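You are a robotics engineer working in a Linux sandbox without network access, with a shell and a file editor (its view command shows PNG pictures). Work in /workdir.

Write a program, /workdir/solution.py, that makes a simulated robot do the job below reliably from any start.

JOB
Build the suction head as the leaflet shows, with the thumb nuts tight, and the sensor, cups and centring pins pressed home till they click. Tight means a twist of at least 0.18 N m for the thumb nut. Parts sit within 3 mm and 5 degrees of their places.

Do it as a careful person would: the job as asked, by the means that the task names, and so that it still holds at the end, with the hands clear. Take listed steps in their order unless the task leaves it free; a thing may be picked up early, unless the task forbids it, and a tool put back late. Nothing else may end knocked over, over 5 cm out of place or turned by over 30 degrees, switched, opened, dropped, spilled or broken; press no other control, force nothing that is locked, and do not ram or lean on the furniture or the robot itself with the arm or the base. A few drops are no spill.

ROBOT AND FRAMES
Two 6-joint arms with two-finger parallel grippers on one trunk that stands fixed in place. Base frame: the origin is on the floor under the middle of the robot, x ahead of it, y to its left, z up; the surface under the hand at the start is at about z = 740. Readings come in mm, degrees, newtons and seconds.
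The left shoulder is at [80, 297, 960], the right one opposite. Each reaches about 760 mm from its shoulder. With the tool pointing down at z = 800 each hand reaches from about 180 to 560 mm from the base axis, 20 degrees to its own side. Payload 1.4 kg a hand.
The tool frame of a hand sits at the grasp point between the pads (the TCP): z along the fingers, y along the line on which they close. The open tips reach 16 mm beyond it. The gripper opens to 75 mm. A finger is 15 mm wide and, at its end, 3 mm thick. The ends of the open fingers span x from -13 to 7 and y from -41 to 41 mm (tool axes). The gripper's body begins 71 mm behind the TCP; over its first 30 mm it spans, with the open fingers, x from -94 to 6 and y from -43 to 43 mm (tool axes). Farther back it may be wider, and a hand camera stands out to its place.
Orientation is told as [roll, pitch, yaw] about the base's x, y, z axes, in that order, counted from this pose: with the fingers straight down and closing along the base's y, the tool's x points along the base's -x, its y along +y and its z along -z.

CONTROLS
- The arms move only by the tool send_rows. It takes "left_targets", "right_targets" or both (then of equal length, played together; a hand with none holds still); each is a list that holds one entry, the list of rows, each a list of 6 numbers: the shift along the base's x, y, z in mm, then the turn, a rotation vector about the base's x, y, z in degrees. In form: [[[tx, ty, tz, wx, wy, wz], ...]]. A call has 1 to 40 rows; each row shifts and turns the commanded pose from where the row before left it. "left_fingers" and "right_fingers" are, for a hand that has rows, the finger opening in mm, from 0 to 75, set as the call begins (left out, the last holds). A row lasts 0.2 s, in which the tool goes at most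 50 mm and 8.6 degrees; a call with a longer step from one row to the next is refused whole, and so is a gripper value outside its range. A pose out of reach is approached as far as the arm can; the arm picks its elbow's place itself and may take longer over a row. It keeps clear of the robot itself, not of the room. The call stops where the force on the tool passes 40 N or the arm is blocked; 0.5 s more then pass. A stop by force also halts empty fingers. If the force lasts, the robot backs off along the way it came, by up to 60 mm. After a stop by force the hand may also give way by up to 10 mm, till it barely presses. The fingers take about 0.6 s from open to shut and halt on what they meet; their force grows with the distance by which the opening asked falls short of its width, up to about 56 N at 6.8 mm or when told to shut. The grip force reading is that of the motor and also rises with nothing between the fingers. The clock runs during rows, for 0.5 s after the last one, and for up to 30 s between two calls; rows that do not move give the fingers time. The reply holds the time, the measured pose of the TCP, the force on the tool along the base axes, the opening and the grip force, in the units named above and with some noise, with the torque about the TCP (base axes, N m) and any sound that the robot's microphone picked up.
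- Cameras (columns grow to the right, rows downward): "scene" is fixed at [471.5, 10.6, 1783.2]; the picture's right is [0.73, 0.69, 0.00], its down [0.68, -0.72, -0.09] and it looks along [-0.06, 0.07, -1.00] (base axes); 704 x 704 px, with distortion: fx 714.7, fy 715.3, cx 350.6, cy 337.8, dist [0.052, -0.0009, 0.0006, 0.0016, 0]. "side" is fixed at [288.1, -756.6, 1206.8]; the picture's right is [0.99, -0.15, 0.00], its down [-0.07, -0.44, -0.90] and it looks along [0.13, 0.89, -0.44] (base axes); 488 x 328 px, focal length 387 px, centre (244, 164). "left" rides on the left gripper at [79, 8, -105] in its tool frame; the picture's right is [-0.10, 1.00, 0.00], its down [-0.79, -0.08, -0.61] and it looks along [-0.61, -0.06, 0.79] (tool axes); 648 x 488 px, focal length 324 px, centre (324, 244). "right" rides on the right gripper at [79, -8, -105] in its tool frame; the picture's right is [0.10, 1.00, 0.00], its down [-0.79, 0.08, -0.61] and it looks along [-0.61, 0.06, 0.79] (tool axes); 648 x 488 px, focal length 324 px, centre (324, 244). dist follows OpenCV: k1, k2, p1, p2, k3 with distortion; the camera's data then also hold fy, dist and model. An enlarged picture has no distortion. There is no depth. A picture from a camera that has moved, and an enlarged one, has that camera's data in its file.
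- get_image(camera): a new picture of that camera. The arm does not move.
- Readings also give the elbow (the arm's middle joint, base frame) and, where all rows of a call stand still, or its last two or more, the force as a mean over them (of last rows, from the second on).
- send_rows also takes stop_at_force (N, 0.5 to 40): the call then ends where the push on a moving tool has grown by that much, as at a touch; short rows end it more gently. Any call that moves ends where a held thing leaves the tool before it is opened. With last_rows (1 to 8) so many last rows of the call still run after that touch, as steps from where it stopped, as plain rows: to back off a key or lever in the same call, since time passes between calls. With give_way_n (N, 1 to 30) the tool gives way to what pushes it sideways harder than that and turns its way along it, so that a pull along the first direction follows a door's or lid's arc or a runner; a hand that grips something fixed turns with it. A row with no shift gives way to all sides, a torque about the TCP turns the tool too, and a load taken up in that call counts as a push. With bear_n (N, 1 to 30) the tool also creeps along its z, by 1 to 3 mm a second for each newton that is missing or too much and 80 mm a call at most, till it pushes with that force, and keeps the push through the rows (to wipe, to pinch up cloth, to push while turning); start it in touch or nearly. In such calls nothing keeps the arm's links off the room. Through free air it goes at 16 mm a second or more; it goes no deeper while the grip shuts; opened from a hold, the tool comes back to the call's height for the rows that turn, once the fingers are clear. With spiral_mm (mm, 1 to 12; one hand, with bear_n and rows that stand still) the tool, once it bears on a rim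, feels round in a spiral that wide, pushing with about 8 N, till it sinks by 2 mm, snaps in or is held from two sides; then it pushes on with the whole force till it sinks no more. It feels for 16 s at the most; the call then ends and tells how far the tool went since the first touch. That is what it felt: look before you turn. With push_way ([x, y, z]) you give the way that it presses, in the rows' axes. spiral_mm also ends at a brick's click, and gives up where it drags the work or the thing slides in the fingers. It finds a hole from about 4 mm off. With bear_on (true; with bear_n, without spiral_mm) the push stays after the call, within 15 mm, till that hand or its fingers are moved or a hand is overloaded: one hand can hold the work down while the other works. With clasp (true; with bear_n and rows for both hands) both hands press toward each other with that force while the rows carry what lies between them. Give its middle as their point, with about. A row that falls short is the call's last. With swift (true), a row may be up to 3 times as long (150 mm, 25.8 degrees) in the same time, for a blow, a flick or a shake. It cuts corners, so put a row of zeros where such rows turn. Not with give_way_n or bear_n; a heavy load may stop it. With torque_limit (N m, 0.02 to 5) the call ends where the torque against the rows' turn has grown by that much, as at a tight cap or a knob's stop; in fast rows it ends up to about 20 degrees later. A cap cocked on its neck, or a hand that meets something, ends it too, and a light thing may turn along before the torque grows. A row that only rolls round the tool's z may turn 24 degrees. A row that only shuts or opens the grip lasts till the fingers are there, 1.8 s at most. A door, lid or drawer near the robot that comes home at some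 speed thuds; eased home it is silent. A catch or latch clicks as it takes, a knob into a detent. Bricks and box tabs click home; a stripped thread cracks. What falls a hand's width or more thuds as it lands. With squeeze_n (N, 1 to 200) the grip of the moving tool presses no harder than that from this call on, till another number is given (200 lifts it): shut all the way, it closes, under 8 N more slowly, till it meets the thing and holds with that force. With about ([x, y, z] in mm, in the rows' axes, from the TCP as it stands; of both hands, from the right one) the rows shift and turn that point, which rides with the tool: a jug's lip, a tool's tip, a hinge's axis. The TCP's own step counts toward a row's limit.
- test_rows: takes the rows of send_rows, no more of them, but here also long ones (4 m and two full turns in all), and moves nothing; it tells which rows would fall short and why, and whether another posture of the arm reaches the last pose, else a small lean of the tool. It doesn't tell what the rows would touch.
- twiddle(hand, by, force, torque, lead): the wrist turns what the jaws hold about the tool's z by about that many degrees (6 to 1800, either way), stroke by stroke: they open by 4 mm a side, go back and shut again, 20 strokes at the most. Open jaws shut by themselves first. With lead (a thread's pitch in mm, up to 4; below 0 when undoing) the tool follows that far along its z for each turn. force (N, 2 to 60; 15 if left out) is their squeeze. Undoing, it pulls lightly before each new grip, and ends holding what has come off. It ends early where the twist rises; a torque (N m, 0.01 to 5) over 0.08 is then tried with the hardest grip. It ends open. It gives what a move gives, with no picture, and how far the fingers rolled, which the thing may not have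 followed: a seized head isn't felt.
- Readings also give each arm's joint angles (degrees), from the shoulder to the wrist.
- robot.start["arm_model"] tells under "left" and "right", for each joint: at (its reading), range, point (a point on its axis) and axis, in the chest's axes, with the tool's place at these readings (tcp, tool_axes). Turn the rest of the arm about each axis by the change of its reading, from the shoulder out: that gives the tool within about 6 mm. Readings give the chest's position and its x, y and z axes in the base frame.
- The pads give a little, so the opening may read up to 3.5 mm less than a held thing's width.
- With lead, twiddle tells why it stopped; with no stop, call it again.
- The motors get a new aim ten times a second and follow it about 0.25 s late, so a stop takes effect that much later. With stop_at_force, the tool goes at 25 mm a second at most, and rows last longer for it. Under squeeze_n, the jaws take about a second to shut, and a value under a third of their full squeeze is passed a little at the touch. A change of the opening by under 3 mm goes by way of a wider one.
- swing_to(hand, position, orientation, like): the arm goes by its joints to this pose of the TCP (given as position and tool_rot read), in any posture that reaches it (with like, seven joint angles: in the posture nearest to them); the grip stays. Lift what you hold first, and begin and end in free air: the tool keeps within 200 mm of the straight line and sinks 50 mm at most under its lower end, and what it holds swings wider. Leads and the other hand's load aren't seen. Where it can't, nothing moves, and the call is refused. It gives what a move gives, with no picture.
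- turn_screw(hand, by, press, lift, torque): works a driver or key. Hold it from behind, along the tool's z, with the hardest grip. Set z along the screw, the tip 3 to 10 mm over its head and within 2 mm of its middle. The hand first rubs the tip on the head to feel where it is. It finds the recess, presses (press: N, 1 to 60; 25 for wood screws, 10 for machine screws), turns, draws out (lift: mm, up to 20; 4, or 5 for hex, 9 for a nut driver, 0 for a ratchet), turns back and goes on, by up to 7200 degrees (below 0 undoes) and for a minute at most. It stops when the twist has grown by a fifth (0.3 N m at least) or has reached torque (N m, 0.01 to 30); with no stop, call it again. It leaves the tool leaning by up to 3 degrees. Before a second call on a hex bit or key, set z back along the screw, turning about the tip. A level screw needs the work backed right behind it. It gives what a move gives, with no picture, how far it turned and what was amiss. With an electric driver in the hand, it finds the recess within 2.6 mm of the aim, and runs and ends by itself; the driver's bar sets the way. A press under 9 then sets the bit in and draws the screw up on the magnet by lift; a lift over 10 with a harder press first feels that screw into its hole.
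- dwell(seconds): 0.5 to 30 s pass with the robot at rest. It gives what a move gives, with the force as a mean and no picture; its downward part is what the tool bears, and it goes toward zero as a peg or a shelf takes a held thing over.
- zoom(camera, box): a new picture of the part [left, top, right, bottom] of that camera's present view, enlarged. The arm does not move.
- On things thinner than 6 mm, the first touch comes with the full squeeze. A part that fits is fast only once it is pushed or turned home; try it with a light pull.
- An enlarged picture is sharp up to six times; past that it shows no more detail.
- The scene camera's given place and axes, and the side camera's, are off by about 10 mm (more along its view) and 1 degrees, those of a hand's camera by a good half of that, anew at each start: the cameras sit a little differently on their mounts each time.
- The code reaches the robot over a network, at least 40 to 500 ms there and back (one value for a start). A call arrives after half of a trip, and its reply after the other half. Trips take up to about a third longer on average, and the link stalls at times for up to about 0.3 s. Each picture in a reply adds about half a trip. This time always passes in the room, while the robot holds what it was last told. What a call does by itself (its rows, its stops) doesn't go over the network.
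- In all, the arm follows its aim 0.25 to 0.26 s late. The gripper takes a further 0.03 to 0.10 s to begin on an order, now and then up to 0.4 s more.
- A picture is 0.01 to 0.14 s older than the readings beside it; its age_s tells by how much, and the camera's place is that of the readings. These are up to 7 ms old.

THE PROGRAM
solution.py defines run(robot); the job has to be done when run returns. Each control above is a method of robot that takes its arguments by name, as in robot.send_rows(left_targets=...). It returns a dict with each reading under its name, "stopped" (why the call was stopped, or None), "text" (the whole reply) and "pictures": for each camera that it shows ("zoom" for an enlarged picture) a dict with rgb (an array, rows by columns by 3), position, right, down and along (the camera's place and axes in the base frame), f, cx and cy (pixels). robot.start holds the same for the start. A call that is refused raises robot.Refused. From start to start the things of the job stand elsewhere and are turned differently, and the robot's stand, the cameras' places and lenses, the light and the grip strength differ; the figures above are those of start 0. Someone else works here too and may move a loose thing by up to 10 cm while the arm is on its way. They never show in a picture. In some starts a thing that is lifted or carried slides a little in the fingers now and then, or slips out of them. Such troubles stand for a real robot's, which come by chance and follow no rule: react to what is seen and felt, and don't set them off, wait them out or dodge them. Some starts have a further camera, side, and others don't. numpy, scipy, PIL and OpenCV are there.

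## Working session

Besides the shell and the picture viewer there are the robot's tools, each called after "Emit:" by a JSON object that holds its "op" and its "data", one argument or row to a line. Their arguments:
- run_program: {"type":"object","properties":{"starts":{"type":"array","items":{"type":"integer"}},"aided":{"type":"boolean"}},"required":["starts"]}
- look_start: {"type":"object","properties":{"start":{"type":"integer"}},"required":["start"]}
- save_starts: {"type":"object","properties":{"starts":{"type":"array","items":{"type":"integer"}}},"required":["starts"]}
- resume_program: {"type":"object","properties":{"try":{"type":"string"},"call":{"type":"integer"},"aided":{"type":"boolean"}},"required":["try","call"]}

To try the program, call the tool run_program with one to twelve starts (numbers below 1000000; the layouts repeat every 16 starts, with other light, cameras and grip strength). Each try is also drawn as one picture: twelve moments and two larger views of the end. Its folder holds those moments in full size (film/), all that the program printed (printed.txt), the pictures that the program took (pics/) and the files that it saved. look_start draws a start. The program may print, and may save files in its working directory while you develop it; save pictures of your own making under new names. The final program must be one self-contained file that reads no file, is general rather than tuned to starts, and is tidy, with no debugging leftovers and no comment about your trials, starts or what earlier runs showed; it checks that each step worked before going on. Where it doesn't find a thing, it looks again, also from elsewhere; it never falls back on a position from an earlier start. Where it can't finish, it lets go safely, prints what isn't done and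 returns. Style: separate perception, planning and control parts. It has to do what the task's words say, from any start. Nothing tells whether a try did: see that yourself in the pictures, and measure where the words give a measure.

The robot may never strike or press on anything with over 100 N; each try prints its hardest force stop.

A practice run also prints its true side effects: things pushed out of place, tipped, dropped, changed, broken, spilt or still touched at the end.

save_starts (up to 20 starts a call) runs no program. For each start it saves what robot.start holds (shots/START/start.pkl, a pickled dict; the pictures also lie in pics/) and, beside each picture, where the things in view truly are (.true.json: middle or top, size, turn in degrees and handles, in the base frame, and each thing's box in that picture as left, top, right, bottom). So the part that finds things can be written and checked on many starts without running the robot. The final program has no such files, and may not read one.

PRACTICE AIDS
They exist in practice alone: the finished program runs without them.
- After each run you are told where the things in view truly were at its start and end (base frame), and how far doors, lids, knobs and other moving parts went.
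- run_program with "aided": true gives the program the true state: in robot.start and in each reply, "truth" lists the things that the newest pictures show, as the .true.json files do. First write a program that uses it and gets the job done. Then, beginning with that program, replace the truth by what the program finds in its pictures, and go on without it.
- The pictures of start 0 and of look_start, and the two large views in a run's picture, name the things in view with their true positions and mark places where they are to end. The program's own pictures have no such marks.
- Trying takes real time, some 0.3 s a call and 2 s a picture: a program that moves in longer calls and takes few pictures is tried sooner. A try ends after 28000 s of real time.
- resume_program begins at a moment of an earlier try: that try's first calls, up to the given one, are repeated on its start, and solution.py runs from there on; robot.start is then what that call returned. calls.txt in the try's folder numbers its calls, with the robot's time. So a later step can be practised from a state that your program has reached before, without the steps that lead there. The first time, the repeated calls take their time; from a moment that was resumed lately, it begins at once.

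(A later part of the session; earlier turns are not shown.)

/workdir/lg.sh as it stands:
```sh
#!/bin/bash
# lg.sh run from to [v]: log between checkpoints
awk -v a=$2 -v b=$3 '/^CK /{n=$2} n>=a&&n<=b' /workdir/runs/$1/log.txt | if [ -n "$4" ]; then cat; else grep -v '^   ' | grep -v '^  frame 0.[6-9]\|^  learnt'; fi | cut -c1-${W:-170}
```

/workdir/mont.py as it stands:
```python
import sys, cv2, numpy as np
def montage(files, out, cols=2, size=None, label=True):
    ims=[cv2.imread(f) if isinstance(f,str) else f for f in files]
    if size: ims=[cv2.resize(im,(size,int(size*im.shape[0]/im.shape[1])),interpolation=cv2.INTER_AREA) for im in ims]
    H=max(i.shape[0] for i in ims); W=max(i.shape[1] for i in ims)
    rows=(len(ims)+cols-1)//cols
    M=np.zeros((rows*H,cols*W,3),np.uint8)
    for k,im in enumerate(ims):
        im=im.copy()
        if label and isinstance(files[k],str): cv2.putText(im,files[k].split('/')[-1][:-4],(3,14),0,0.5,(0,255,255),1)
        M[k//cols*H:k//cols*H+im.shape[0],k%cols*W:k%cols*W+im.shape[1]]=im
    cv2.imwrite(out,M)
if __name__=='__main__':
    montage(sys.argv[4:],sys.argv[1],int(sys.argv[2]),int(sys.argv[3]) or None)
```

```bash
cd /workdir && grep -n 'ROUTE suction\|SEAT suction\|TROUBLE' runs/020_start84/log.txt | cut -c1-120; ./lg.sh 020_start84 800 917 v | grep -v '^  pic\|^   go' | sed -n '8,62p' | cut -c1-150;  python3 mont.py /tmp/m.png 2 648 runs/020_start80/o0420done.jpg runs/020_start84/o0852seat.jpg runs/020_start84/o0864seat.jpg runs/020_start84/o0883seat.jpg
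```

```text
124:TROUBLE 90 Astray('the fingers did not get the spacer sleeve')
1039:ROUTE suction cup [214.7 135.9 741.6] [55.   0.  23.7] left 0.4 1840.0
1186:TROUBLE 918 Trouble('the suction cup does not go onto its seat')
1308:TROUBLE 996 Trouble('the suction cup does not go onto its seat')
1435:TROUBLE 1077 Trouble('the suction cup does not go onto its seat')
1553:TROUBLE 1152 Trouble('the suction cup does not go onto its seat')
1600:SEAT suction cup 5.2 False snap 2436
1607:SEAT suction cup 3.2 False snap 2441
1627:SEAT suction cup 3.1 False  2458
1634:SEAT suction cup 3.1 False  2462
1654:SEAT suction cup 2.2 False  2481
1661:SEAT suction cup 3.0 False  2484
1681:SEAT suction cup 3.2 False  2502
1688:SEAT suction cup 3.1 False  2505
1712:SEAT suction cup 3.3 False popsnap 2527
1719:SEAT suction cup 3.2 False popsnap 2530
1739:SEAT suction cup 3.3 False  2548
1746:SEAT suction cup 3.1 False  2552
1766:SEAT suction cup 3.1 False  2571
1773:SEAT suction cup 3.0 False  2574
1797:SEAT suction cup 3.2 False popsnap 2597
1804:SEAT suction cup 3.1 False popsnap 2601
1828:SEAT suction cup 3.3 False popsnap 2624
1835:SEAT suction cup 3.1 False popsnap 2627
1859:SEAT suction cup 2.0 False popsnap 2650
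1866:SEAT suction cup 3.0 False popsnap 2654
1890:SEAT suction cup 3.0 False popsnap 2676
1897:SEAT suction cup 3.1 False popsnap 2680
1917:SEAT suction cup 3.3 False  2699
1924:SEAT suction cup 3.2 False  2702
1944:SEAT suction cup 3.3 False  2721
1951:SEAT suction cup 3.1 False  2725
1971:SEAT suction cup 3.1 False  2744
1978:SEAT suction cup 3.1 False  2749
2002:SEAT suction cup 2.1 False popsnap 2771
2009:SEAT suction cup 2.0 False popsnap 2774
2029:SEAT suction cup 3.4 False  2793
2036:SEAT suction cup 3.1 False  2796
2060:SEAT suction cup 3.3 False popsnap 2819
2067:SEAT suction cup 3.2 False popsnap 2822
2087:SEAT suction cup 3.2 False  2840
2094:SEAT suction cup 3.1 False  2843
2114:SEAT suction cup 3.2 False  2863
2121:SEAT suction cup 3.1 False  2867
2145:SEAT suction cup 3.3 False popsnap 2890
2152:SEAT suction cup 3.1 False popsnap 2893
2172:SEAT suction cup 3.3 False  2912
2179:SEAT suction cup 3.1 False  2915
2199:SEAT suction cup 3.3 False  2934
2206:SEAT suction cup 3.1 False  2938
2226:SEAT suction cup 3.4 False  2956
2233:SEAT suction cup 3.2 False  2960
2253:SEAT suction cup 3.3 False  2981
2260:SEAT suction cup 3.2 False  2984
2281:SEAT suction cup 3.5 False  3003
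 LEG seat 0.1 1854.1
  frame 0.83 1051 tool [ 1.  -0.6 -0.6 -0.1  0.3  0.1] place [-5.5 -2.3 -2.7]
  sight cup rail 0.86 122 [ 0.1 -0.1  0.  -0.  -0.   0. ] along 0.2 sd [0.3 0.1 0.4 0.5 0.3 0.2]
  sight suction cup 0.91 153 [ 0.8  0.1 -1.6  0.2  0.4  0.1] along -2.1 sd [0.8 0.3 0.6 1.6 2.4 2.1]
  misses [[2.47, -1.71, 24.94]] tilt 0.5
  frame 0.82 1045 tool [-0.   0.1  0.2 -0.   0.  -0. ] place [-5.5 -2.4 -2.7]
  sight cup rail 0.83 120 [ 0.2 -0.  -0.  -0.  -0.   0. ] along 0.2 sd [0.3 0.1 0.4 0.5 0.3 0.1]
  sight suction cup 0.91 155 [ 0.1  0.  -0.1 -0.1  0.2 -0. ] along -0.4 sd [0.6 0.3 0.5 1.5 1.8 2. ]
  misses [[-0.12, 0.28, 15.45]] tilt 0.2
   trim [-1.2 -2.4] [  0.   0.   0. -76.   0.  47.] [-11.   4.  -6. -56.  -8.  48.]
   trim [-0.8 -0.5] [   0.    0.    0.    0.  -27. -112.] [ -2.   5. -18.  30.  -9. -80.]
   trim [-0.8 -0.6] [   0.    0.    0.    0.  -28. -119.] [ -11.   -0.    1.    4.  -39. -141.]
  dipped 0.48 [[1.85, -0.38, 5.48]]
  pushed [[2.53, -0.53, 5.06]]
  wiggled [[1.81, -0.16, 5.38]]
  frame 0.81 1098 tool [-0.  -0.6 -0.  -0.1  0.  -0.1] place [-5.5 -2.  -2.6]
  sight cup rail 0.85 123 [-0. -0. -0.  0. -0. -0.] along 0.2 sd [0.3 0.1 0.4 0.4 0.3 0.1]
  sight suction cup 0.9 180 [ 0.4  0.1 -0.1 -0.1  1.4 -0.1] along -0.5 sd [0.4 0.2 0.6 1.4 0.4 2.2]
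  misses [[2.24, -0.47, 14.82]] tilt 2.9
  frame 0.81 1060 tool [-0.1 -0.6 -0.1  0.   0.1  0. ] place [-5.5 -1.8 -2.6]
  sight cup rail 0.83 123 [ 0. -0. -0. -0. -0. -0.] along 0.1 sd [0.3 0.1 0.4 0.4 0.3 0.1]
  sight suction cup 0.89 183 [ 0.   0.  -0.1 -0.1  0.  -0. ] along -0.2 sd [0.3 0.1 0.4 1.3 0.3 2.2]
  misses [[0.98, -1.39, 16.59]] tilt 0.3
   trim [ 0.  -1.5] [   0.    0.    0.    0.    0. -245.] [   8.    1.   -4.   19.   10. -202.]
   trim [ 0.  -0.9] [   0.    0.    0.    0.    0. -148.] [   2.    0.   -6.   13.   -2. -144.]
  dipped 0.42 [[1.52, -0.55, 6.11]]
  #843 send_rows t=1893.4 heard: snap
  pushed [[1.34, 0.52, -3.17]]
  wiggled [[0.8, 0.45, -2.99]]
  frame 0.79 1135 tool [-0.1  0.1  0.  -0.1  0.  -0.1] place [-5.4 -1.9 -2.5]
  sight cup rail 0.85 116 [ 0.1 -0.   0.  -0.   0.  -0. ] along 0.0 sd [0.3 0.1 0.4 0.4 0.3 0.1]
  sight suction cup 0.9 183 [ 0.   0.  -0.1 -0.1 -0.  -0. ] along -0.1 sd [0.4 0.2 0.5 1.4 0.4 2.4]
  misses [[0.89, 0.69, 6.19]] tilt 0.6
  resync [   4.   79.   70. -153.  -20.   -1.]
  frame 0.8 1142 tool [ 0.6  0.4 -0.1  0.   0.1  0.2] place [-5.7 -2.  -2.5]
  sight cup rail 0.85 117 [-0.1 -0.1 -0.  -0.  -0.  -0. ] along -0.0 sd [0.3 0.1 0.4 0.4 0.3 0.1]
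  sight suction cup 0.88 186 [ 0.   0.   0.  -0.5 -0.   0.9] along 0.1 sd [0.2 0.1 0.3 0.9 0.3 1.6]
  misses [[0.94, 0.73, 8.19]] tilt 0.5
   trim [0.1 1.2] [  0.   0.   0.   0.   0. 180.] [ 0.  0. -6.  5. -2. 17.]
   trim [0.2 1.1] [  0.   0.   0.   0.   0. 171.] [ -3.   9. -11.  13.   6.  21.]
   trim [-0.1  1. ] [  0.   0.   0.   0.   0. 145.] [-6.  1. -5.  0. -0. 11.]
   trim [-0.4  1.1] [  0.   0.   0.   0. -19. 154.] [-8.  5. -8.  8. -4. 30.]
   trim [-0.7  0.9] [  0.   0.   0.   0. -31. 124.] [  7.  -2.   4. -11.  -0.  19.]
   trim [-0.3  1. ] [  0.   0.   0.   0. -14. 139.] [-7.  1. -6.  5. -4. 37.]
  dipped 0.99 [[1.34, 1.18, -0.5]]
  pushed [[1.57, -0.06, -0.91]]
  wiggled [[1.31, 0.45, -1.04]]
  frame 0.8 1137 tool [-0.1  0.1  0.1 -0.   0.1 -0. ] place [-5.6 -2.1 -2.5]
  sight cup rail 0.85 119 [ 0. -0.  0. -0. -0. -0.] along 0.0 sd [0.3 0.1 0.4 0.4 0.3 0.1]
  sight suction cup 0.89 185 [-0.7 -0.   0.9  0.1  0.1 -0.1] along 1.9 sd [0.4 0.1 0.5 1.1 0.4 1.8]
  misses [[1.12, 0.61, 7.03]] tilt 0.1
  resync [  -3.   81.   63. -147.  -20.    2.]
  resync [  -8.   80.   74. -174.   -3.  -11.]
  frame 0.81 1128 tool [ 0.1  0.1  0.  -0.   0.   0. ] place [-5.7 -2.1 -2.5]
  sight cup rail 0.85 117 [-0.1 -0.  -0.  -0.  -0.   0. ] along -0.0 sd [0.3 0.1 0.4 0.4 0.3 0.1]
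```

View /tmp/m.png

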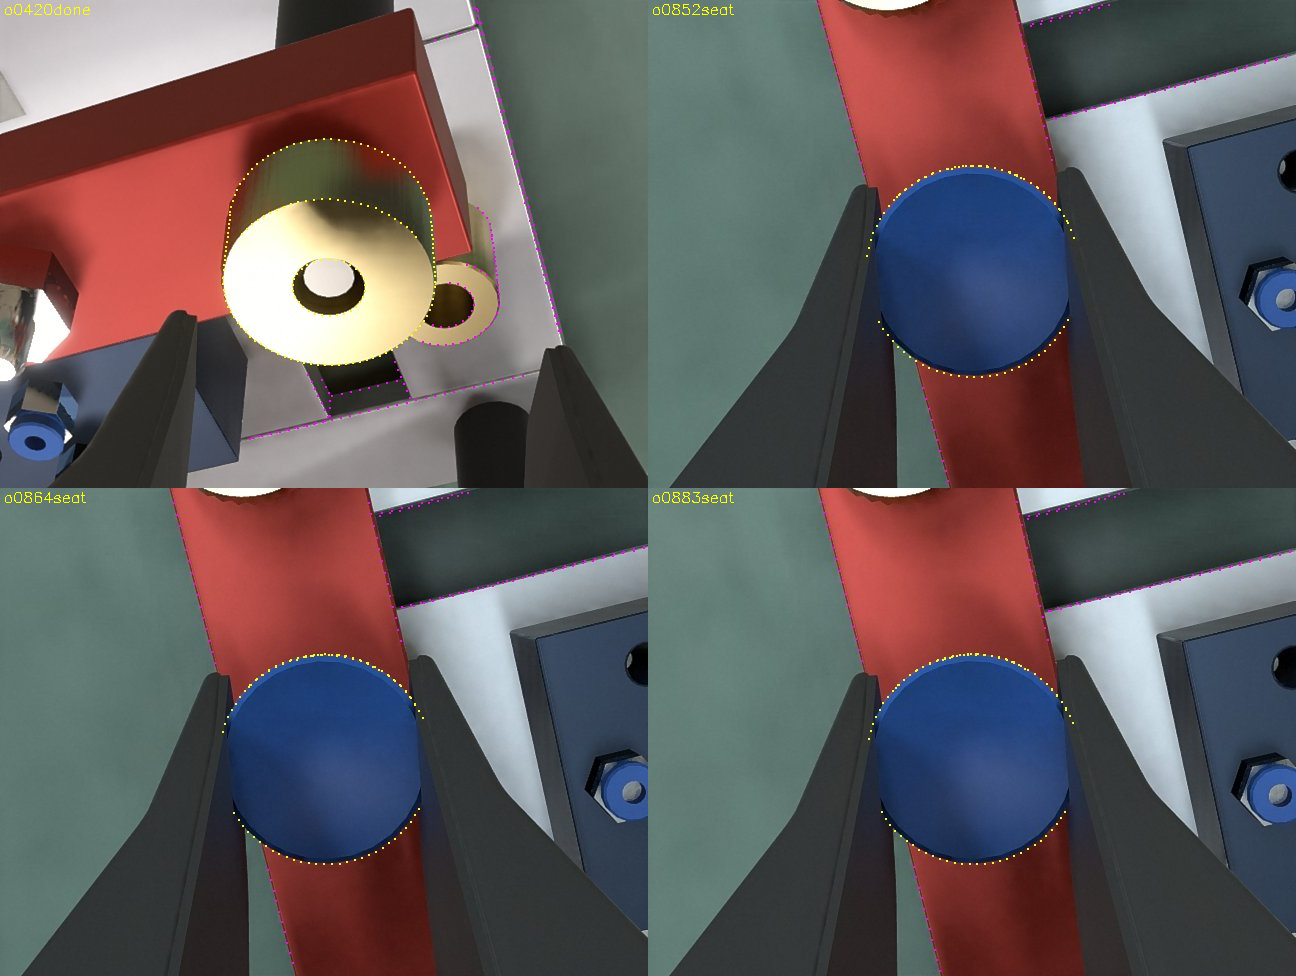

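```bash
cd /workdir && ./lg.sh 020_start83 28 100 | grep -v '^  pic\|scene' | head -42 | cut -c1-140; ls runs/020_start83/o00[3-9]* | tr '\n' ' '
```

```text
CK 35
SURVEY 45 23 [457.2 -87.6 740. ] [(1.07, 'sensor tray'), (1.09, 'pin tray')]
ROUTE vacuum block [ 574.5 -258.7  748.5] [-28.   0.  14.] right 0.9 86.6
  find vacuum block 0.78 486 [(0.75, 16), (0.76, 16), (0.32, 160), (0.75, 16), (0.33, 160), (0.34, 19), (0.74, 16)] was 16 off [ 1.3 10.5 -0
  take right 0.9 [ 1.   9.6 -0.6 -0.3 -0.6  0.1] slant 0 open 50.0
  grip 35.5 [-1.4 -0.3 -0.4 -0.   0.3 -0. ] [ 0.9  0.1  0.2  0.1 -0.2  0.2]
CK 52
 LEG seat 0.0 122.4
  frame moved? 0.57 0.55
  frame 0.57 1253 tool [ 1.2  0.9  0.2 -0.1 -0.5 -0. ] place [-0.  -0.1  0. ]
  sight vacuum block 0.7 385 [ 2.   0.1 -0.5 -0.  -0.1  0.1] along -1.9 sd [0.5 0.1 0.6 0.3 0.2 0.2]
  misses [[0.03, -2.9, 25.51], [0.04, -2.9, 25.5]] tilt 0.6
  frame moved? 0.57 0.58
  frame 0.57 1280 tool [-0.1  0.1 -0.3  0.   0.   0.1] place [-0.  -0.1 -0. ]
  sight vacuum block 0.69 379 [ 0.1 -0.  -0.1 -0.1  0.  -0. ] along -0.3 sd [0.4 0.1 0.4 0.2 0.2 0.2]
  misses [[-2.16, -0.39, 18.51], [-2.28, -0.39, 18.32]] tilt 0.3
  dipped 0.22 [[0.48, 0.44, 0.16], [0.92, 0.44, -0.08]]
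  pushed [[1.52, -0.39, -0.2], [1.74, -0.39, -0.06]]
  wiggled [[3.06, 0.76, -0.17], [3.28, 0.76, -0.0]]
  frame moved? 0.55 0.56
  frame 0.55 1282 tool [ 0.2  0.4  0.5  0.  -0.1  0.1] place [-0.  -0.2 -0.1]
  sight vacuum block 0.64 384 [ 0.1  0.  -0.2 -0.2 -0.1 -0.1] along -0.3 sd [0.4 0.1 0.5 0.3 0.2 0.2]
  misses [[3.32, 1.14, 12.39], [3.35, 1.14, 12.62]] tilt 0.8
  frame moved? 0.59 0.6
  frame 0.59 1293 tool [-1.2  0.4 -0.8 -0.  -0.   0.1] place [ 0.1 -0.2 -0.1]
  sight vacuum block 0.7 384 [ 0.2 -0.  -0.2  0.1 -0.1  0. ] along -1.0 sd [0.3 0.1 0.4 0.2 0.2 0.2]
  misses [[1.05, 0.67, 19.73], [1.03, 0.67, 19.91]] tilt 0.5
  dipped 1.14 [[-0.86, 1.31, -0.25], [0.89, 1.26, -0.35]]
  pushed [[1.29, 1.17, -0.43], [1.72, 1.16, -0.13]]
  wiggled [[2.84, 3.89, -0.62], [3.23, 3.88, 0.05]]
  frame moved? 0.58 0.55
  frame 0.58 1322 tool [ 0.5 -0.1  0.5  0.  -0.1  0. ] place [ 0.  -0.2 -0.1]
  sight vacuum block 0.69 380 [ 0.3 -0.  -0.3 -0.  -0.   0. ] along -0.7 sd [0.4 0.1 0.5 0.3 0.2 0.2]
  misses [[3.51, 3.31, 12.02], [3.89, 3.3, 12.75]] tilt 1.3
  frame moved? 0.56 0.58
  frame 0.56 1291 tool [-0.9  0.7 -0.5 -0.1  0.   0. ] place [ 0.2 -0.3 -0.1]
  sight vacuum block 0.69 387 [ 0.3 -0.  -0.4 -0.  -0.1 -0. ] along -1.4 sd [0.3 0.1 0.4 0.2 0.2 0.2]
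  misses [[-1.2, 0.03, 18.87], [-1.28, 0.03, 18.85]] tilt 0.2
  dipped 0.48 [[0.53, -0.6, -0.07], [1.26, -0.61, -0.44]]
  pushed [[2.17, 0.32, -0.45], [2.35, 0.32, -0.22]]
  wiggled [[3.13, 2.22, -0.74], [3.26, 2.22, -0.12]]
  frame moved? 0.58 0.58
runs/020_start83/o0045survey.jpg runs/020_start83/o0048find.jpg runs/020_start83/o0055seat.jpg runs/020_start83/o0058seat.jpg runs/020_start83/o0068seat.jpg runs/020_start83/o0073seat.jpg runs/020_start83/o0084seat.jpg runs/020_start83/o0089seat.jpg 
```

```bash
cd /workdir && wc -l src/* && cat b.sh && cat lg.sh && ls runs | tail -20 && ls dev
```

```text
    15 src/a_head.py
   298 src/b_geom.py
   140 src/c_shapes.py
   239 src/d_fit.py
   177 src/f_arm.py
   184 src/g_world.py
   159 src/h_eyes.py
   232 src/i_survey.py
   280 src/k_plan.py
   192 src/l_route.py
   226 src/m_control.py
   193 src/n_skills.py
   121 src/o_nuts.py
   353 src/p_job.py
  2809 total
#!/bin/bash
# b.sh [dev files...] : builds solution.py
cd /workdir; for f in src/*.py; do cat $f; echo; done | cat -s > /tmp/s.py
python3 - "$@" <<'P'
import sys,re
s=''.join(open(f).read().rstrip('\n')+'\n\n\n' for f in sorted(__import__('glob').glob('/workdir/src/*.py'))).rstrip('\n')+'\n'
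for f in sys.argv[1:]: s+=open('/workdir/dev/'+f+'.py').read()
compile(s,'solution.py','exec'); open('/workdir/solution.py','w').write(s)
P
#!/bin/bash
# lg.sh run from to [v]: log between checkpoints
awk -v a=$2 -v b=$3 '/^CK /{n=$2} n>=a&&n<=b' /workdir/runs/$1/log.txt | if [ -n "$4" ]; then cat; else grep -v '^   ' | grep -v '^  frame 0.[6-9]\|^  learnt'; fi | cut -c1-${W:-170}
014_start19
015_start16
015_start18
015_start19
016_start16
016_start18
016_start19
017_start19
018_start19
019_start19
020_start80
020_start81
020_start82
020_start83
020_start84
020_start85
020_start86
020_start87
020_start88
020_start89
base.py
bundle.py
calib.pkl
cams.pkl
ck19_240.pkl
common.py
e1.py
e10.py
e2.py
e3.py
e4.py
e5.py
e6.py
e7.py
e8.py
e9.py
ed.py
f1.py
f2.py
f3.py
f4.py
f5.py
harness.py
lag.py
lag2.py
m_arm.py
m_body.py
m_col.py
m_finger.py
m_frame.py
m_frame2.py
m_parts.py
m_parts2.py
m_tint.py
m_tray.py
m_tray2.py
names.py
off.py
sv.py
t2.py
t_arm.py
t_gamma.py
t_k.py
t_lay.py
t_pl.py
t_pl2.py
t_pl3.py
t_pl4.py
t_rel.py
t_sv.py
t_tq.py
t_tri.py
```

```bash
cd /workdir && cat src/a_head.py src/b_geom.py src/c_shapes.py
```

```text
"""Builds the suction head of the leaflet with two arms.

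The parts of this file, in order: geometry, the shapes of the things, perception, the model of
the arms, planning, control, and the job itself. Lengths are in mm and angles in degrees.
Poses are 4 x 4 matrices.
"""
import itertools
import math

import cv2
import numpy as np
from scipy.optimize import linear_sum_assignment
from scipy.spatial import ConvexHull
from scipy.spatial.transform import Rotation

# ======================================================================================
# Geometry
# ======================================================================================

X, Y, Z = np.eye(3)


def unit(v):
    v = np.asarray(v, float)
    return v / max(np.linalg.norm(v), 1e-12)


def turn(vector):
    """Rotation matrix of a rotation vector in degrees."""
    return cv2.Rodrigues(np.radians(np.asarray(vector, float)))[0]


def turn_vector(R):
    return Rotation.from_matrix(R[:3, :3]).as_rotvec(degrees=True)


def turn_between(a, b):
    """The least rotation that takes direction a to direction b."""
    axis = np.cross(a, b)
    if np.linalg.norm(axis) < 1e-9:
        axis = np.cross(a, X if abs(unit(a)[0]) < 0.9 else Y)
    return turn(unit(axis) * angle(a, b))


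def angle(a, b):
    return math.degrees(math.acos(np.clip(unit(a) @ unit(b), -1, 1)))


def heading(v):
    return math.degrees(math.atan2(v[1], v[0]))


def wrap(degrees, period=360.0):
    return (degrees + period / 2) % period - period / 2


def pose(p=(0, 0, 0), R=None):
    T = np.eye(4)
    T[:3, 3] = p
    if R is not None:
        T[:3, :3] = R[:3, :3]
    return T


def inverse(T):
    return pose(-T[:3, :3].T @ T[:3, 3], T[:3, :3].T)


def apply(T, points):
    return np.asarray(points, float) @ T[:3, :3].T + T[:3, 3]


def shifted(T, by):
    return pose(T[:3, 3] + by, T)


def nudged(T, step, about=None):
    """T after a shift step[:3] and a turn step[3:] about a point (its own origin if none)."""
    about = T[:3, 3] if about is None else about
    R = turn(step[3:])
    return pose(R @ (T[:3, 3] - about) + about + step[:3], R @ T[:3, :3])


def step_between(A, B, about=None):
    """The step for which nudged(A, step, about) is B."""
    about = A[:3, 3] if about is None else about
    D = B @ inverse(A)
    return np.r_[apply(D, about) - about, turn_vector(D)]


def cross_matrix(v):
    return np.array([[0, -v[2], v[1]], [v[2], 0, -v[0]], [-v[1], v[0], 0]])


def lever(offset):
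    """Maps a step about one point to the same step about a point that much farther on."""
    J = np.eye(6)
    J[:3, 3:] = -cross_matrix(offset) * math.pi / 180
    return J


def turned(covariance, R):
    """The covariance of a step, told in other axes."""
    both = np.kron(np.eye(2), R[:3, :3])
    return both @ covariance @ both.T


def spread_of(shift, tilt, axes=np.eye(3)):
    """Covariance of a step whose parts along the given axes have these standard deviations."""
    return turned(np.diag(np.r_[np.ones(3) * shift, np.ones(3) * tilt] ** 2), axes)


class Lathe:
    """A body of revolution about z.

    The profile lists (radius, z) from the bottom up, with a third number where that corner is
    chamfered by so much. A chamfer of zero marks a soft bend, which shows only as an outline.
    rings are further circles that can be seen on it.
    """

    def __init__(self, profile, at=(0, 0, 0), rings=(), drawn=True):
        self.at, self.drawn = np.array(at, float), drawn
        self.rings = [(ring, "always", None) for ring in rings]
        bends = np.array([(0, profile[0][1]), *[p[:2] for p in profile], (0, profile[-1][1])], float)
        outline = []
        for before, bend, after, (_, _, *chamfer) in zip(bends, bends[1:], bends[2:], profile):
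            ways = np.array([unit(bend - before), unit(after - bend)])
            if not chamfer or not chamfer[0]:
                outline.append(bend)
                self.rings.append((bend, "outline" if chamfer else "always", ways))
                continue
            low, high = bend - chamfer[0] * ways[0], bend + chamfer[0] * ways[1]
            outline += [low, high]
            self.rings += [(low, "outline", np.array([ways[0], unit(high - low)])),
                           (high, "outline", np.array([unit(high - low), ways[1]])),
                           ((low + high) / 2, "crease", ways)]
        self.profile = np.array(outline)
        low, high = self.profile[:-1], self.profile[1:]
        walls = high[:, 1] > low[:, 1]
        self.r0, self.z0, self.z1 = low[walls, 0], low[walls, 1], high[walls, 1]
        self.slope = (high[walls, 0] - self.r0) / (self.z1 - self.z0)
        ring = np.array([[math.cos(a), math.sin(a), 0] for a in np.arange(12) * math.pi / 6])
        self.corners = np.vstack([ring * r + z * Z for r, z in bends[1:-1]]) + self.at

    def edges(self, eye, spacing):
        """Points on the rims and on the outline as seen from eye, with their tangents."""
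        points, tangents = [], []
        e = eye - self.at
        for (r, z), shows, ways in self.rings:
            a = np.arange(max(10, int(2 * math.pi * r / spacing)))
            cos, sin = np.cos(2 * math.pi / len(a) * a), np.sin(2 * math.pi / len(a) * a)
            if shows != "always":
                below, above = ways[:, 1:] * (e[0] * cos + e[1] * sin - r) - ways[:, :1] * (e[2] - z)
                keep = below * above < 0 if shows == "outline" \
                    else np.minimum(below, above) > 0.25 * np.linalg.norm(e)
                cos, sin = cos[keep], sin[keep]
            points.append(np.array([r * cos, r * sin, z + 0 * cos]).T)
            tangents.append(np.array([-sin, cos, 0 * cos]).T)
        for r, z0, z1, slope in zip(self.r0, self.z0, self.z1, self.slope):
            cosine = (r + slope * (e[2] - z0)) / max(math.hypot(e[0], e[1]), 1e-6)
            count = int((z1 - z0) / spacing + 0.5)
            if abs(cosine) > 0.97 or not count:
                continue
            rise = (np.arange(count) + 0.5) / count * (z1 - z0)
            for side in (-1, 1):
                a = math.atan2(e[1], e[0]) + side * math.acos(cosine)
                out = np.array([math.cos(a), math.sin(a), 0])
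                points.append(np.outer(r + slope * rise, out) + np.outer(z0 + rise, Z))
                tangents.append(np.tile(unit(slope * out + Z), (count, 1)))
        return np.vstack(points) + self.at, np.vstack(tangents)

    def hides(self, eye, points, grow):
        """Which sight lines from eye to the points pass through the body, grown by so much."""
        e = eye - self.at
        d = points - eye
        dz = np.where(np.abs(d[:, 2]) < 1e-6, 1e-6, d[:, 2])[:, None]
        ta, tb = (self.z0 - grow - e[2]) / dz, (self.z1 + grow - e[2]) / dz
        t0, t1 = np.maximum(np.minimum(ta, tb), 0), np.minimum(np.maximum(ta, tb), 1)
        r, dr = self.r0 + grow + self.slope * (e[2] - self.z0), self.slope * dz
        a = (d[:, :2] ** 2).sum(1)[:, None] - dr ** 2
        b = (d[:, :2] @ e[:2])[:, None] - r * dr
        c = e[:2] @ e[:2] - r ** 2
        middle = np.clip(-b / np.where(a > 1e-9, a, 1e-9), t0, t1)
        least = np.minimum.reduce([(a * t + 2 * b) * t + c for t in (t0, t1, middle)])
        return ((t0 < t1) & (least < 0)).any(1)

    def skin(self, spacing):
        """Points all over the surface."""
        outline = np.vstack([(0, self.profile[0, 1]), self.profile, (0, self.profile[-1, 1])])
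        points = []
        for a, b in zip(outline, outline[1:]):
            for r, z in np.linspace(a, b, int(np.linalg.norm(b - a) / spacing) + 2)[:-1]:
                around = np.linspace(0, 2 * math.pi, int(2 * math.pi * r / spacing) + 2)[:-1]
                points.append(np.c_[r * np.cos(around), r * np.sin(around), z + 0 * around])
        return np.vstack(points) + self.at

    def distance(self, points):
        """Distance of points from the body, roughly; below zero inside it."""
        p = points - self.at
        z = np.clip(p[:, 2:], self.z0, self.z1)
        out = np.hypot(p[:, :1], p[:, 1:2]) - self.r0 - self.slope * (z - self.z0)
        return np.where(out > 0, np.hypot(out, p[:, 2:] - z),
                        np.where(z == p[:, 2:], out, np.abs(p[:, 2:] - z))).min(1)


class Solid:
    """The convex hull of some corners."""

    def __init__(self, corners, lines=None, drawn=True):
        hull = ConvexHull(corners)
        self.corners = hull.points[hull.vertices]
        self.planes = np.unique(hull.equations.round(5), axis=0)
        self.faces = hull.points[hull.simplices]
        self.drawn = drawn
        if lines is None:
            lines = [hull.points[np.delete(face, k)]
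                     for i, face in enumerate(hull.simplices) for k, j in enumerate(hull.neighbors[i])
                     if i < j and hull.equations[i, :3] @ hull.equations[j, :3] < 0.9]
        self.lines = np.array(lines, float)

    def edges(self, eye, spacing):
        points, tangents = [], []
        for a, b in self.lines:
            count = max(1, int(np.linalg.norm(b - a) / spacing / 1.5))
            points.append(a + np.outer((np.arange(count) + 0.5) / count, b - a))
            tangents.append(np.tile(unit(b - a), (count, 1)))
        return np.vstack(points), np.vstack(tangents)

    def hides(self, eye, points, grow):
        height = self.planes[:, :3] @ eye + self.planes[:, 3] - grow
        rate = (points - eye) @ self.planes[:, :3].T
        t = -height / np.where(np.abs(rate) < 1e-9, 1e-9, rate)
        enter = np.where(rate < 0, t, 0).max(1)
        leave = np.where(rate >= 0, t, 1).min(1)
        return np.maximum(enter, 0) < np.minimum(leave, 1)

    def skin(self, spacing):
        points = []
        for face in self.faces:
            sides = np.linalg.norm(np.roll(face, 1, 0) - np.roll(face, 2, 0), axis=1)
            apex, b, c = np.roll(face, -sides.argmin(), 0)
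            for share in np.linspace(0, 1, int(sides.max() / spacing) + 2):
                count = int(share * sides.min() / spacing) + 2
                points.append(apex + share * (np.linspace(b, c, count) - apex))
        return np.vstack(points)

    def distance(self, points):
        return (points @ self.planes[:, :3].T + self.planes[:, 3]).max(1)


def box(xs, ys, zs, **more):
    return Solid(list(itertools.product(xs, ys, zs)), **more)


class Placed:
    """A shape at some pose, as a piece of a larger one."""

    drawn = True

    def __init__(self, shape, T):
        self.shape, self.T, self.back = shape, T, inverse(T)
        self.corners = apply(T, shape.corners)

    def edges(self, eye, spacing):
        points, tangents = self.shape.edges(apply(self.back, eye), spacing)
        return apply(self.T, points), tangents @ self.back[:3, :3]

    def hides(self, eye, points, grow):
        return self.shape.hides(apply(self.back, eye), apply(self.back, points), grow)

    def distance(self, points):
        return self.shape.distance(apply(self.back, points))


class Shape:
    """A rigid body made of pieces."""

    drawn = True

    def __init__(self, *pieces):
        self.pieces = pieces
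        self.corners = np.vstack([piece.corners for piece in pieces])
        self.middle = (self.corners.min(0) + self.corners.max(0)) / 2
        self.radius = np.linalg.norm(self.corners - self.middle, axis=1).max()
        self._skins = {}

    def skin(self, spacing):
        """Points on the surface, about so far apart; the corners are among them."""
        if spacing not in self._skins:
            points = np.vstack([piece.skin(spacing) for piece in self.pieces])
            points = points[self.distance(points) > -0.5]
            points = points[np.argsort(-np.linalg.norm(points - self.middle, axis=1))]
            _, first = np.unique((points / (0.8 * spacing)).round(), axis=0, return_index=True)
            self._skins[spacing] = points[first]
        return self._skins[spacing]

    def edges(self, eye, spacing):
        found = [piece.edges(eye, spacing) for piece in self.pieces if piece.drawn]
        return np.vstack([f[0] for f in found]), np.vstack([f[1] for f in found])

    def hides(self, eye, points, grow=-0.15):
        hidden = np.zeros(len(points), bool)
        d = points - eye
        t = np.clip(d @ (self.middle - eye) / (d * d).sum(1), 0, 1)
        near = np.linalg.norm(eye + d * t[:, None] - self.middle, axis=1) < self.radius + 3
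        if near.any():
            hidden[near] = np.any([piece.hides(eye, points[near], grow) for piece in self.pieces], 0)
        return hidden

    def distance(self, points):
        return np.min([piece.distance(points) for piece in self.pieces], 0)


# ======================================================================================
# The shapes of the things. Each has its origin in the middle of its underside.
# ======================================================================================

SIDES = (-1, 1)
TABLE = 740.0
PLATE_TOP, SOCKET_TOP, DOWEL_TOP, STUD_TOP, TRAY_TOP = 14.0, 34.0, 26.0, 90.0, 12.0
STUDS = [(100.0 * i, 55.0 * j) for i in SIDES for j in SIDES]
BUSHINGS = [(102.5 * i, 0.0) for i in SIDES]
COLLAR, BLOCK_PLACE = (38.0, 0.0), (-28.0, 0.0)
BARBS, BAR_TOP, BARB_FOOT, BARB_TOP = (-55.0, 0.0, 55.0), 15.7, 23.7, 32.8
SENSOR_HOLDER, PIN_HOLDERS = (95.0, -35.0), [(0.0, 30.0 * i) for i in SIDES]


def post(place, radius, low, high, chamfer=0.6):
    return Lathe([(radius, low), (radius, high, chamfer)], (*place, 0))


def tube(place, radius, bore, low, high, chamfer=0.5):
    return Lathe([(radius, low), (radius, high, chamfer)], (*place, 0), rings=[(bore, high)])


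def hole(place, radius, z):
    return Lathe([(radius, z - 0.01, 0), (radius, z)], (*place, 0))


def hexagon(place, radius, low, high):
    return Solid([(place[0] + radius * math.sin(a), place[1] + radius * math.cos(a), z)
                  for a in np.arange(6) * math.pi / 3 for z in (low, high)])


class Kind:
    """A sort of thing.

    period is the least turn about z after which it looks the same, 0 if it is round. A reversible
    one also looks the same upside down. tilts are the turns from upright in which one that is not
    round may lie. deck is the corner of a flat top on which other things may lie. tints are the
    colours that it shows: ranges of log(red / green), log(blue / green) and brightness, in even
    light. cap is the colour of its top end, if only that end has it. Its weight is in N.
    """

    def __init__(self, name, count, *pieces, tints, period=0, reversible=False, tilts=(), deck=None, cap=None,
                 weight=0.0):
        self.name, self.count, self.shape, self.tints = name, count, Shape(*pieces), tints
        self.period, self.reversible, self.deck, self.cap, self.weight = period, reversible, deck, cap, weight
        self.tilts = [turn(tilt) for tilt in (0 * Z, *tilts)]
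        self.height = self.shape.corners[:, 2].max()

    def turns(self, step):
        """The rotations after which it looks the same; for a round one, so many degrees apart."""
        spins = [pose(R=turn(yaw * Z)) for yaw in np.arange(0, 360, self.period or step)]
        flips = [np.eye(4), pose(self.height * Z, turn(180 * X))][:1 + self.reversible]
        return np.array([flip @ spin for flip in flips for spin in spins])


GREEN = ((-0.25, -0.085), (-0.22, -0.06), (45, 190))
PALE = ((-0.08, 0.12), (-0.2, 0.08), (105, 400))
DARK = ((-0.16, 0.1), (-0.2, 0.1), (0, 115))
RED = ((0.45, 2), (-0.5, 0.2), (30, 300))
ORANGE = ((0.3, 1.2), (-2.5, -0.5), (40, 300))
BRASS = ((-0.03, 0.3), (-0.9, -0.2), (25, 300))
GLARE = ((-0.1, 0.2), (-0.5, 0.05), (190, 400))
BLUE = ((-1.2, -0.2), (0.32, 1), (35, 250))
NAVY = ((-0.6, -0.05), (0.07, 0.5), (0, 130))

FRAME = Kind("frame", 1,
             *[box((-119.9, 119.9), (40 * s, 69.8 * s), (6.4, PLATE_TOP)) for s in SIDES],
             *[box(xs, (-40, 40), (6.4, PLATE_TOP)) for xs in ((-119.9, -85), (-66, 60), (85, 119.9))],
             *[Lathe([(3.95, PLATE_TOP), (3.95, 75.2), (3.95, 87.9, 0), (3.0, 89.8)], (*place, 0))
               for place in STUDS],
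             *[tube(place, 9.9, 5.2, PLATE_TOP, 33.8, 0.3) for place in BUSHINGS],
             tube(COLLAR, 10.85, 6.3, PLATE_TOP, SOCKET_TOP, 0.3),
             *[post((BLOCK_PLACE[0] + 19 * s, 0), 2.85, PLATE_TOP, DOWEL_TOP, 1.0) for s in SIDES],
             tints=[PALE], period=360, deck=(120, 70, PLATE_TOP))
SENSOR_TRAY = Kind("sensor tray", 1, box((-145, 145), (-65, 65), (0, TRAY_TOP)),
                   *[post((x, 30 * s), 2.8, TRAY_TOP, 21) for x in (-110, -55, 0) for s in SIDES],
                   tube(SENSOR_HOLDER, 10.7, 6.4, TRAY_TOP, 31.7),
                   tints=[DARK], period=360, deck=(145, 65, TRAY_TOP))
PIN_TRAY = Kind("pin tray", 1, box((-145, 145), (-65, 65), (0, TRAY_TOP)),
                *[post((x, 30 * s), 4.0, TRAY_TOP, 26.4) for x in (55, 110) for s in SIDES],
                *[tube(place, 9.6, 5.4, TRAY_TOP, 31.5) for place in PIN_HOLDERS],
                tints=[DARK], period=360, deck=(145, 65, TRAY_TOP))
SENSOR = Kind("sensor", 1, Lathe([(5.95, 0, 0.7), (5.95, 68), (5.95, 82, 0.7)]),
              tints=[DARK, ORANGE], cap=ORANGE, weight=0.5)
BLOCK = Kind("vacuum block", 1, box((-27.9, 27.9), (-17.9, 17.9), (0.2, 29.8)),
             *[hole((19 * s, 0), 3.45, 29.8) for s in SIDES],
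             *[tube((0, 9 * s), 5.05, 1.8, 37.8, 41) for s in SIDES],
             *[Lathe([(5.5, 30), (5.5, 37)], (0, 9 * s, 0), drawn=False) for s in SIDES],
             tints=[NAVY], period=180, weight=1.5,
             tilts=[s * tilt for s in SIDES for tilt in (18 * X, 18 * Y, 90 * X, 90 * Y, 160 * Y)])
SLEEVE = Kind("spacer sleeve", 4,
              Lathe([(8.93, 0, 0.4), (8.93, 44.4, 0.4)], rings=[(4.58, 0), (4.58, 44.4)]),
              tints=[DARK], reversible=True, weight=0.3)
RAIL = Kind("cup rail", 2, box((-115, 115), (-13.8, 13.8), (0, BAR_TOP)),
            *[hole((100 * s, 0), 4.85, BAR_TOP) for s in SIDES],
            *[hexagon((x, 0), 7.5, BAR_TOP, BARB_FOOT) for x in BARBS],
            *[post((x, 0), 2.65, BARB_FOOT, BARB_TOP, 0.7) for x in BARBS],
            tints=[RED], period=180, tilts=[90 * X, -90 * X], weight=2.8)
NUT = Kind("thumb nut", 4, Lathe([(8.83, 0), (8.83, 4.65), (12.63, 4.65, 0.2), (12.63, 16.73, 0.2)],
                                 rings=[(4.3, 0), (4.3, 16.73)]),
           tints=[BRASS, GLARE], weight=0.5)
CUP = Kind("suction cup", 6, Lathe([(6.8, 0), (6.8, 9.5, 0), (11.2, 14), (7, 17.2, 0), (11.2, 21.5),
                                    (7, 24, 0), (12, 27.2, 0), (12, 28)], rings=[(2.6, 0)]),
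           tints=[BLUE])
PIN = Kind("centring pin", 2,
           Lathe([(4.97, 0, 1.1), (4.97, 20.2), (7.5, 20.2), (7.5, 95.6, 0), (2, 112)]),
           tints=[PALE], weight=0.4)
HOLDERS = {SENSOR: (SENSOR_TRAY, [SENSOR_HOLDER]), PIN: (PIN_TRAY, PIN_HOLDERS)}

# The robot's own body from above: ((middle, half length) in x and in y, top).
PLATFORM = [(((20, 145), (0, 435)), 865), *[(((60, 55), (300 * s, 55)), 1020) for s in SIDES],
            (((-60, 40), (0, 40)), 1500)]

# The gripper, in the tool frame.
FINGERTIP, WIDE_OPEN = 16.0, 75.0


def finger_shape(side):
    """One finger, with its pad on the plane y = 0. It is a plate that widens toward the palm."""
    stations = ((FINGERTIP, -6.1, 0, 2.85), (-10.7, -28.8, 0.7, 7.6), (-46.5, -63.5, 3.9, 22.5))
    tip, knee, root = np.array([[(x, side * y, z) for x in (6.3, back) for y in (inner, outer)]
                                for z, back, inner, outer in stations])
    return Shape(Solid(np.r_[tip, knee], lines=[(tip[1], knee[1]), (tip[2], knee[2]),
                                                (tip[0], tip[1]), (tip[0], tip[2])]),
                 Solid(np.r_[knee, root], lines=[(knee[1], root[1]),
                                                 (knee[2], (knee[2] + root[2]) / 2)]),
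                 Solid([(x, side * y, z) for y in (4, 24)
                        for x, z in ((7, -46.5), (-64, -46.5), (-95, -54), (-95, -70), (7, -70))],
                       drawn=False))


FINGERS = [finger_shape(side) for side in SIDES]
PALM = Shape(box((-95, 7), (-43, 43), (-102, -64)), Lathe([(32, -165), (32, -100)], (-44, 0, 0)))
WRIST = Shape(box((-85, 30), (-45, 45), (-265, -150)))
CAMERA = Shape(box((65, 103), (-26, 26), (-133, -91)), box((0, 80), (-14, 14), (-135, -108)))


def fingers_at(opening):
    return Shape(*[Placed(finger, pose(Y * side * (opening / 2 - 0.1))) for finger, side in zip(FINGERS, SIDES)])
```

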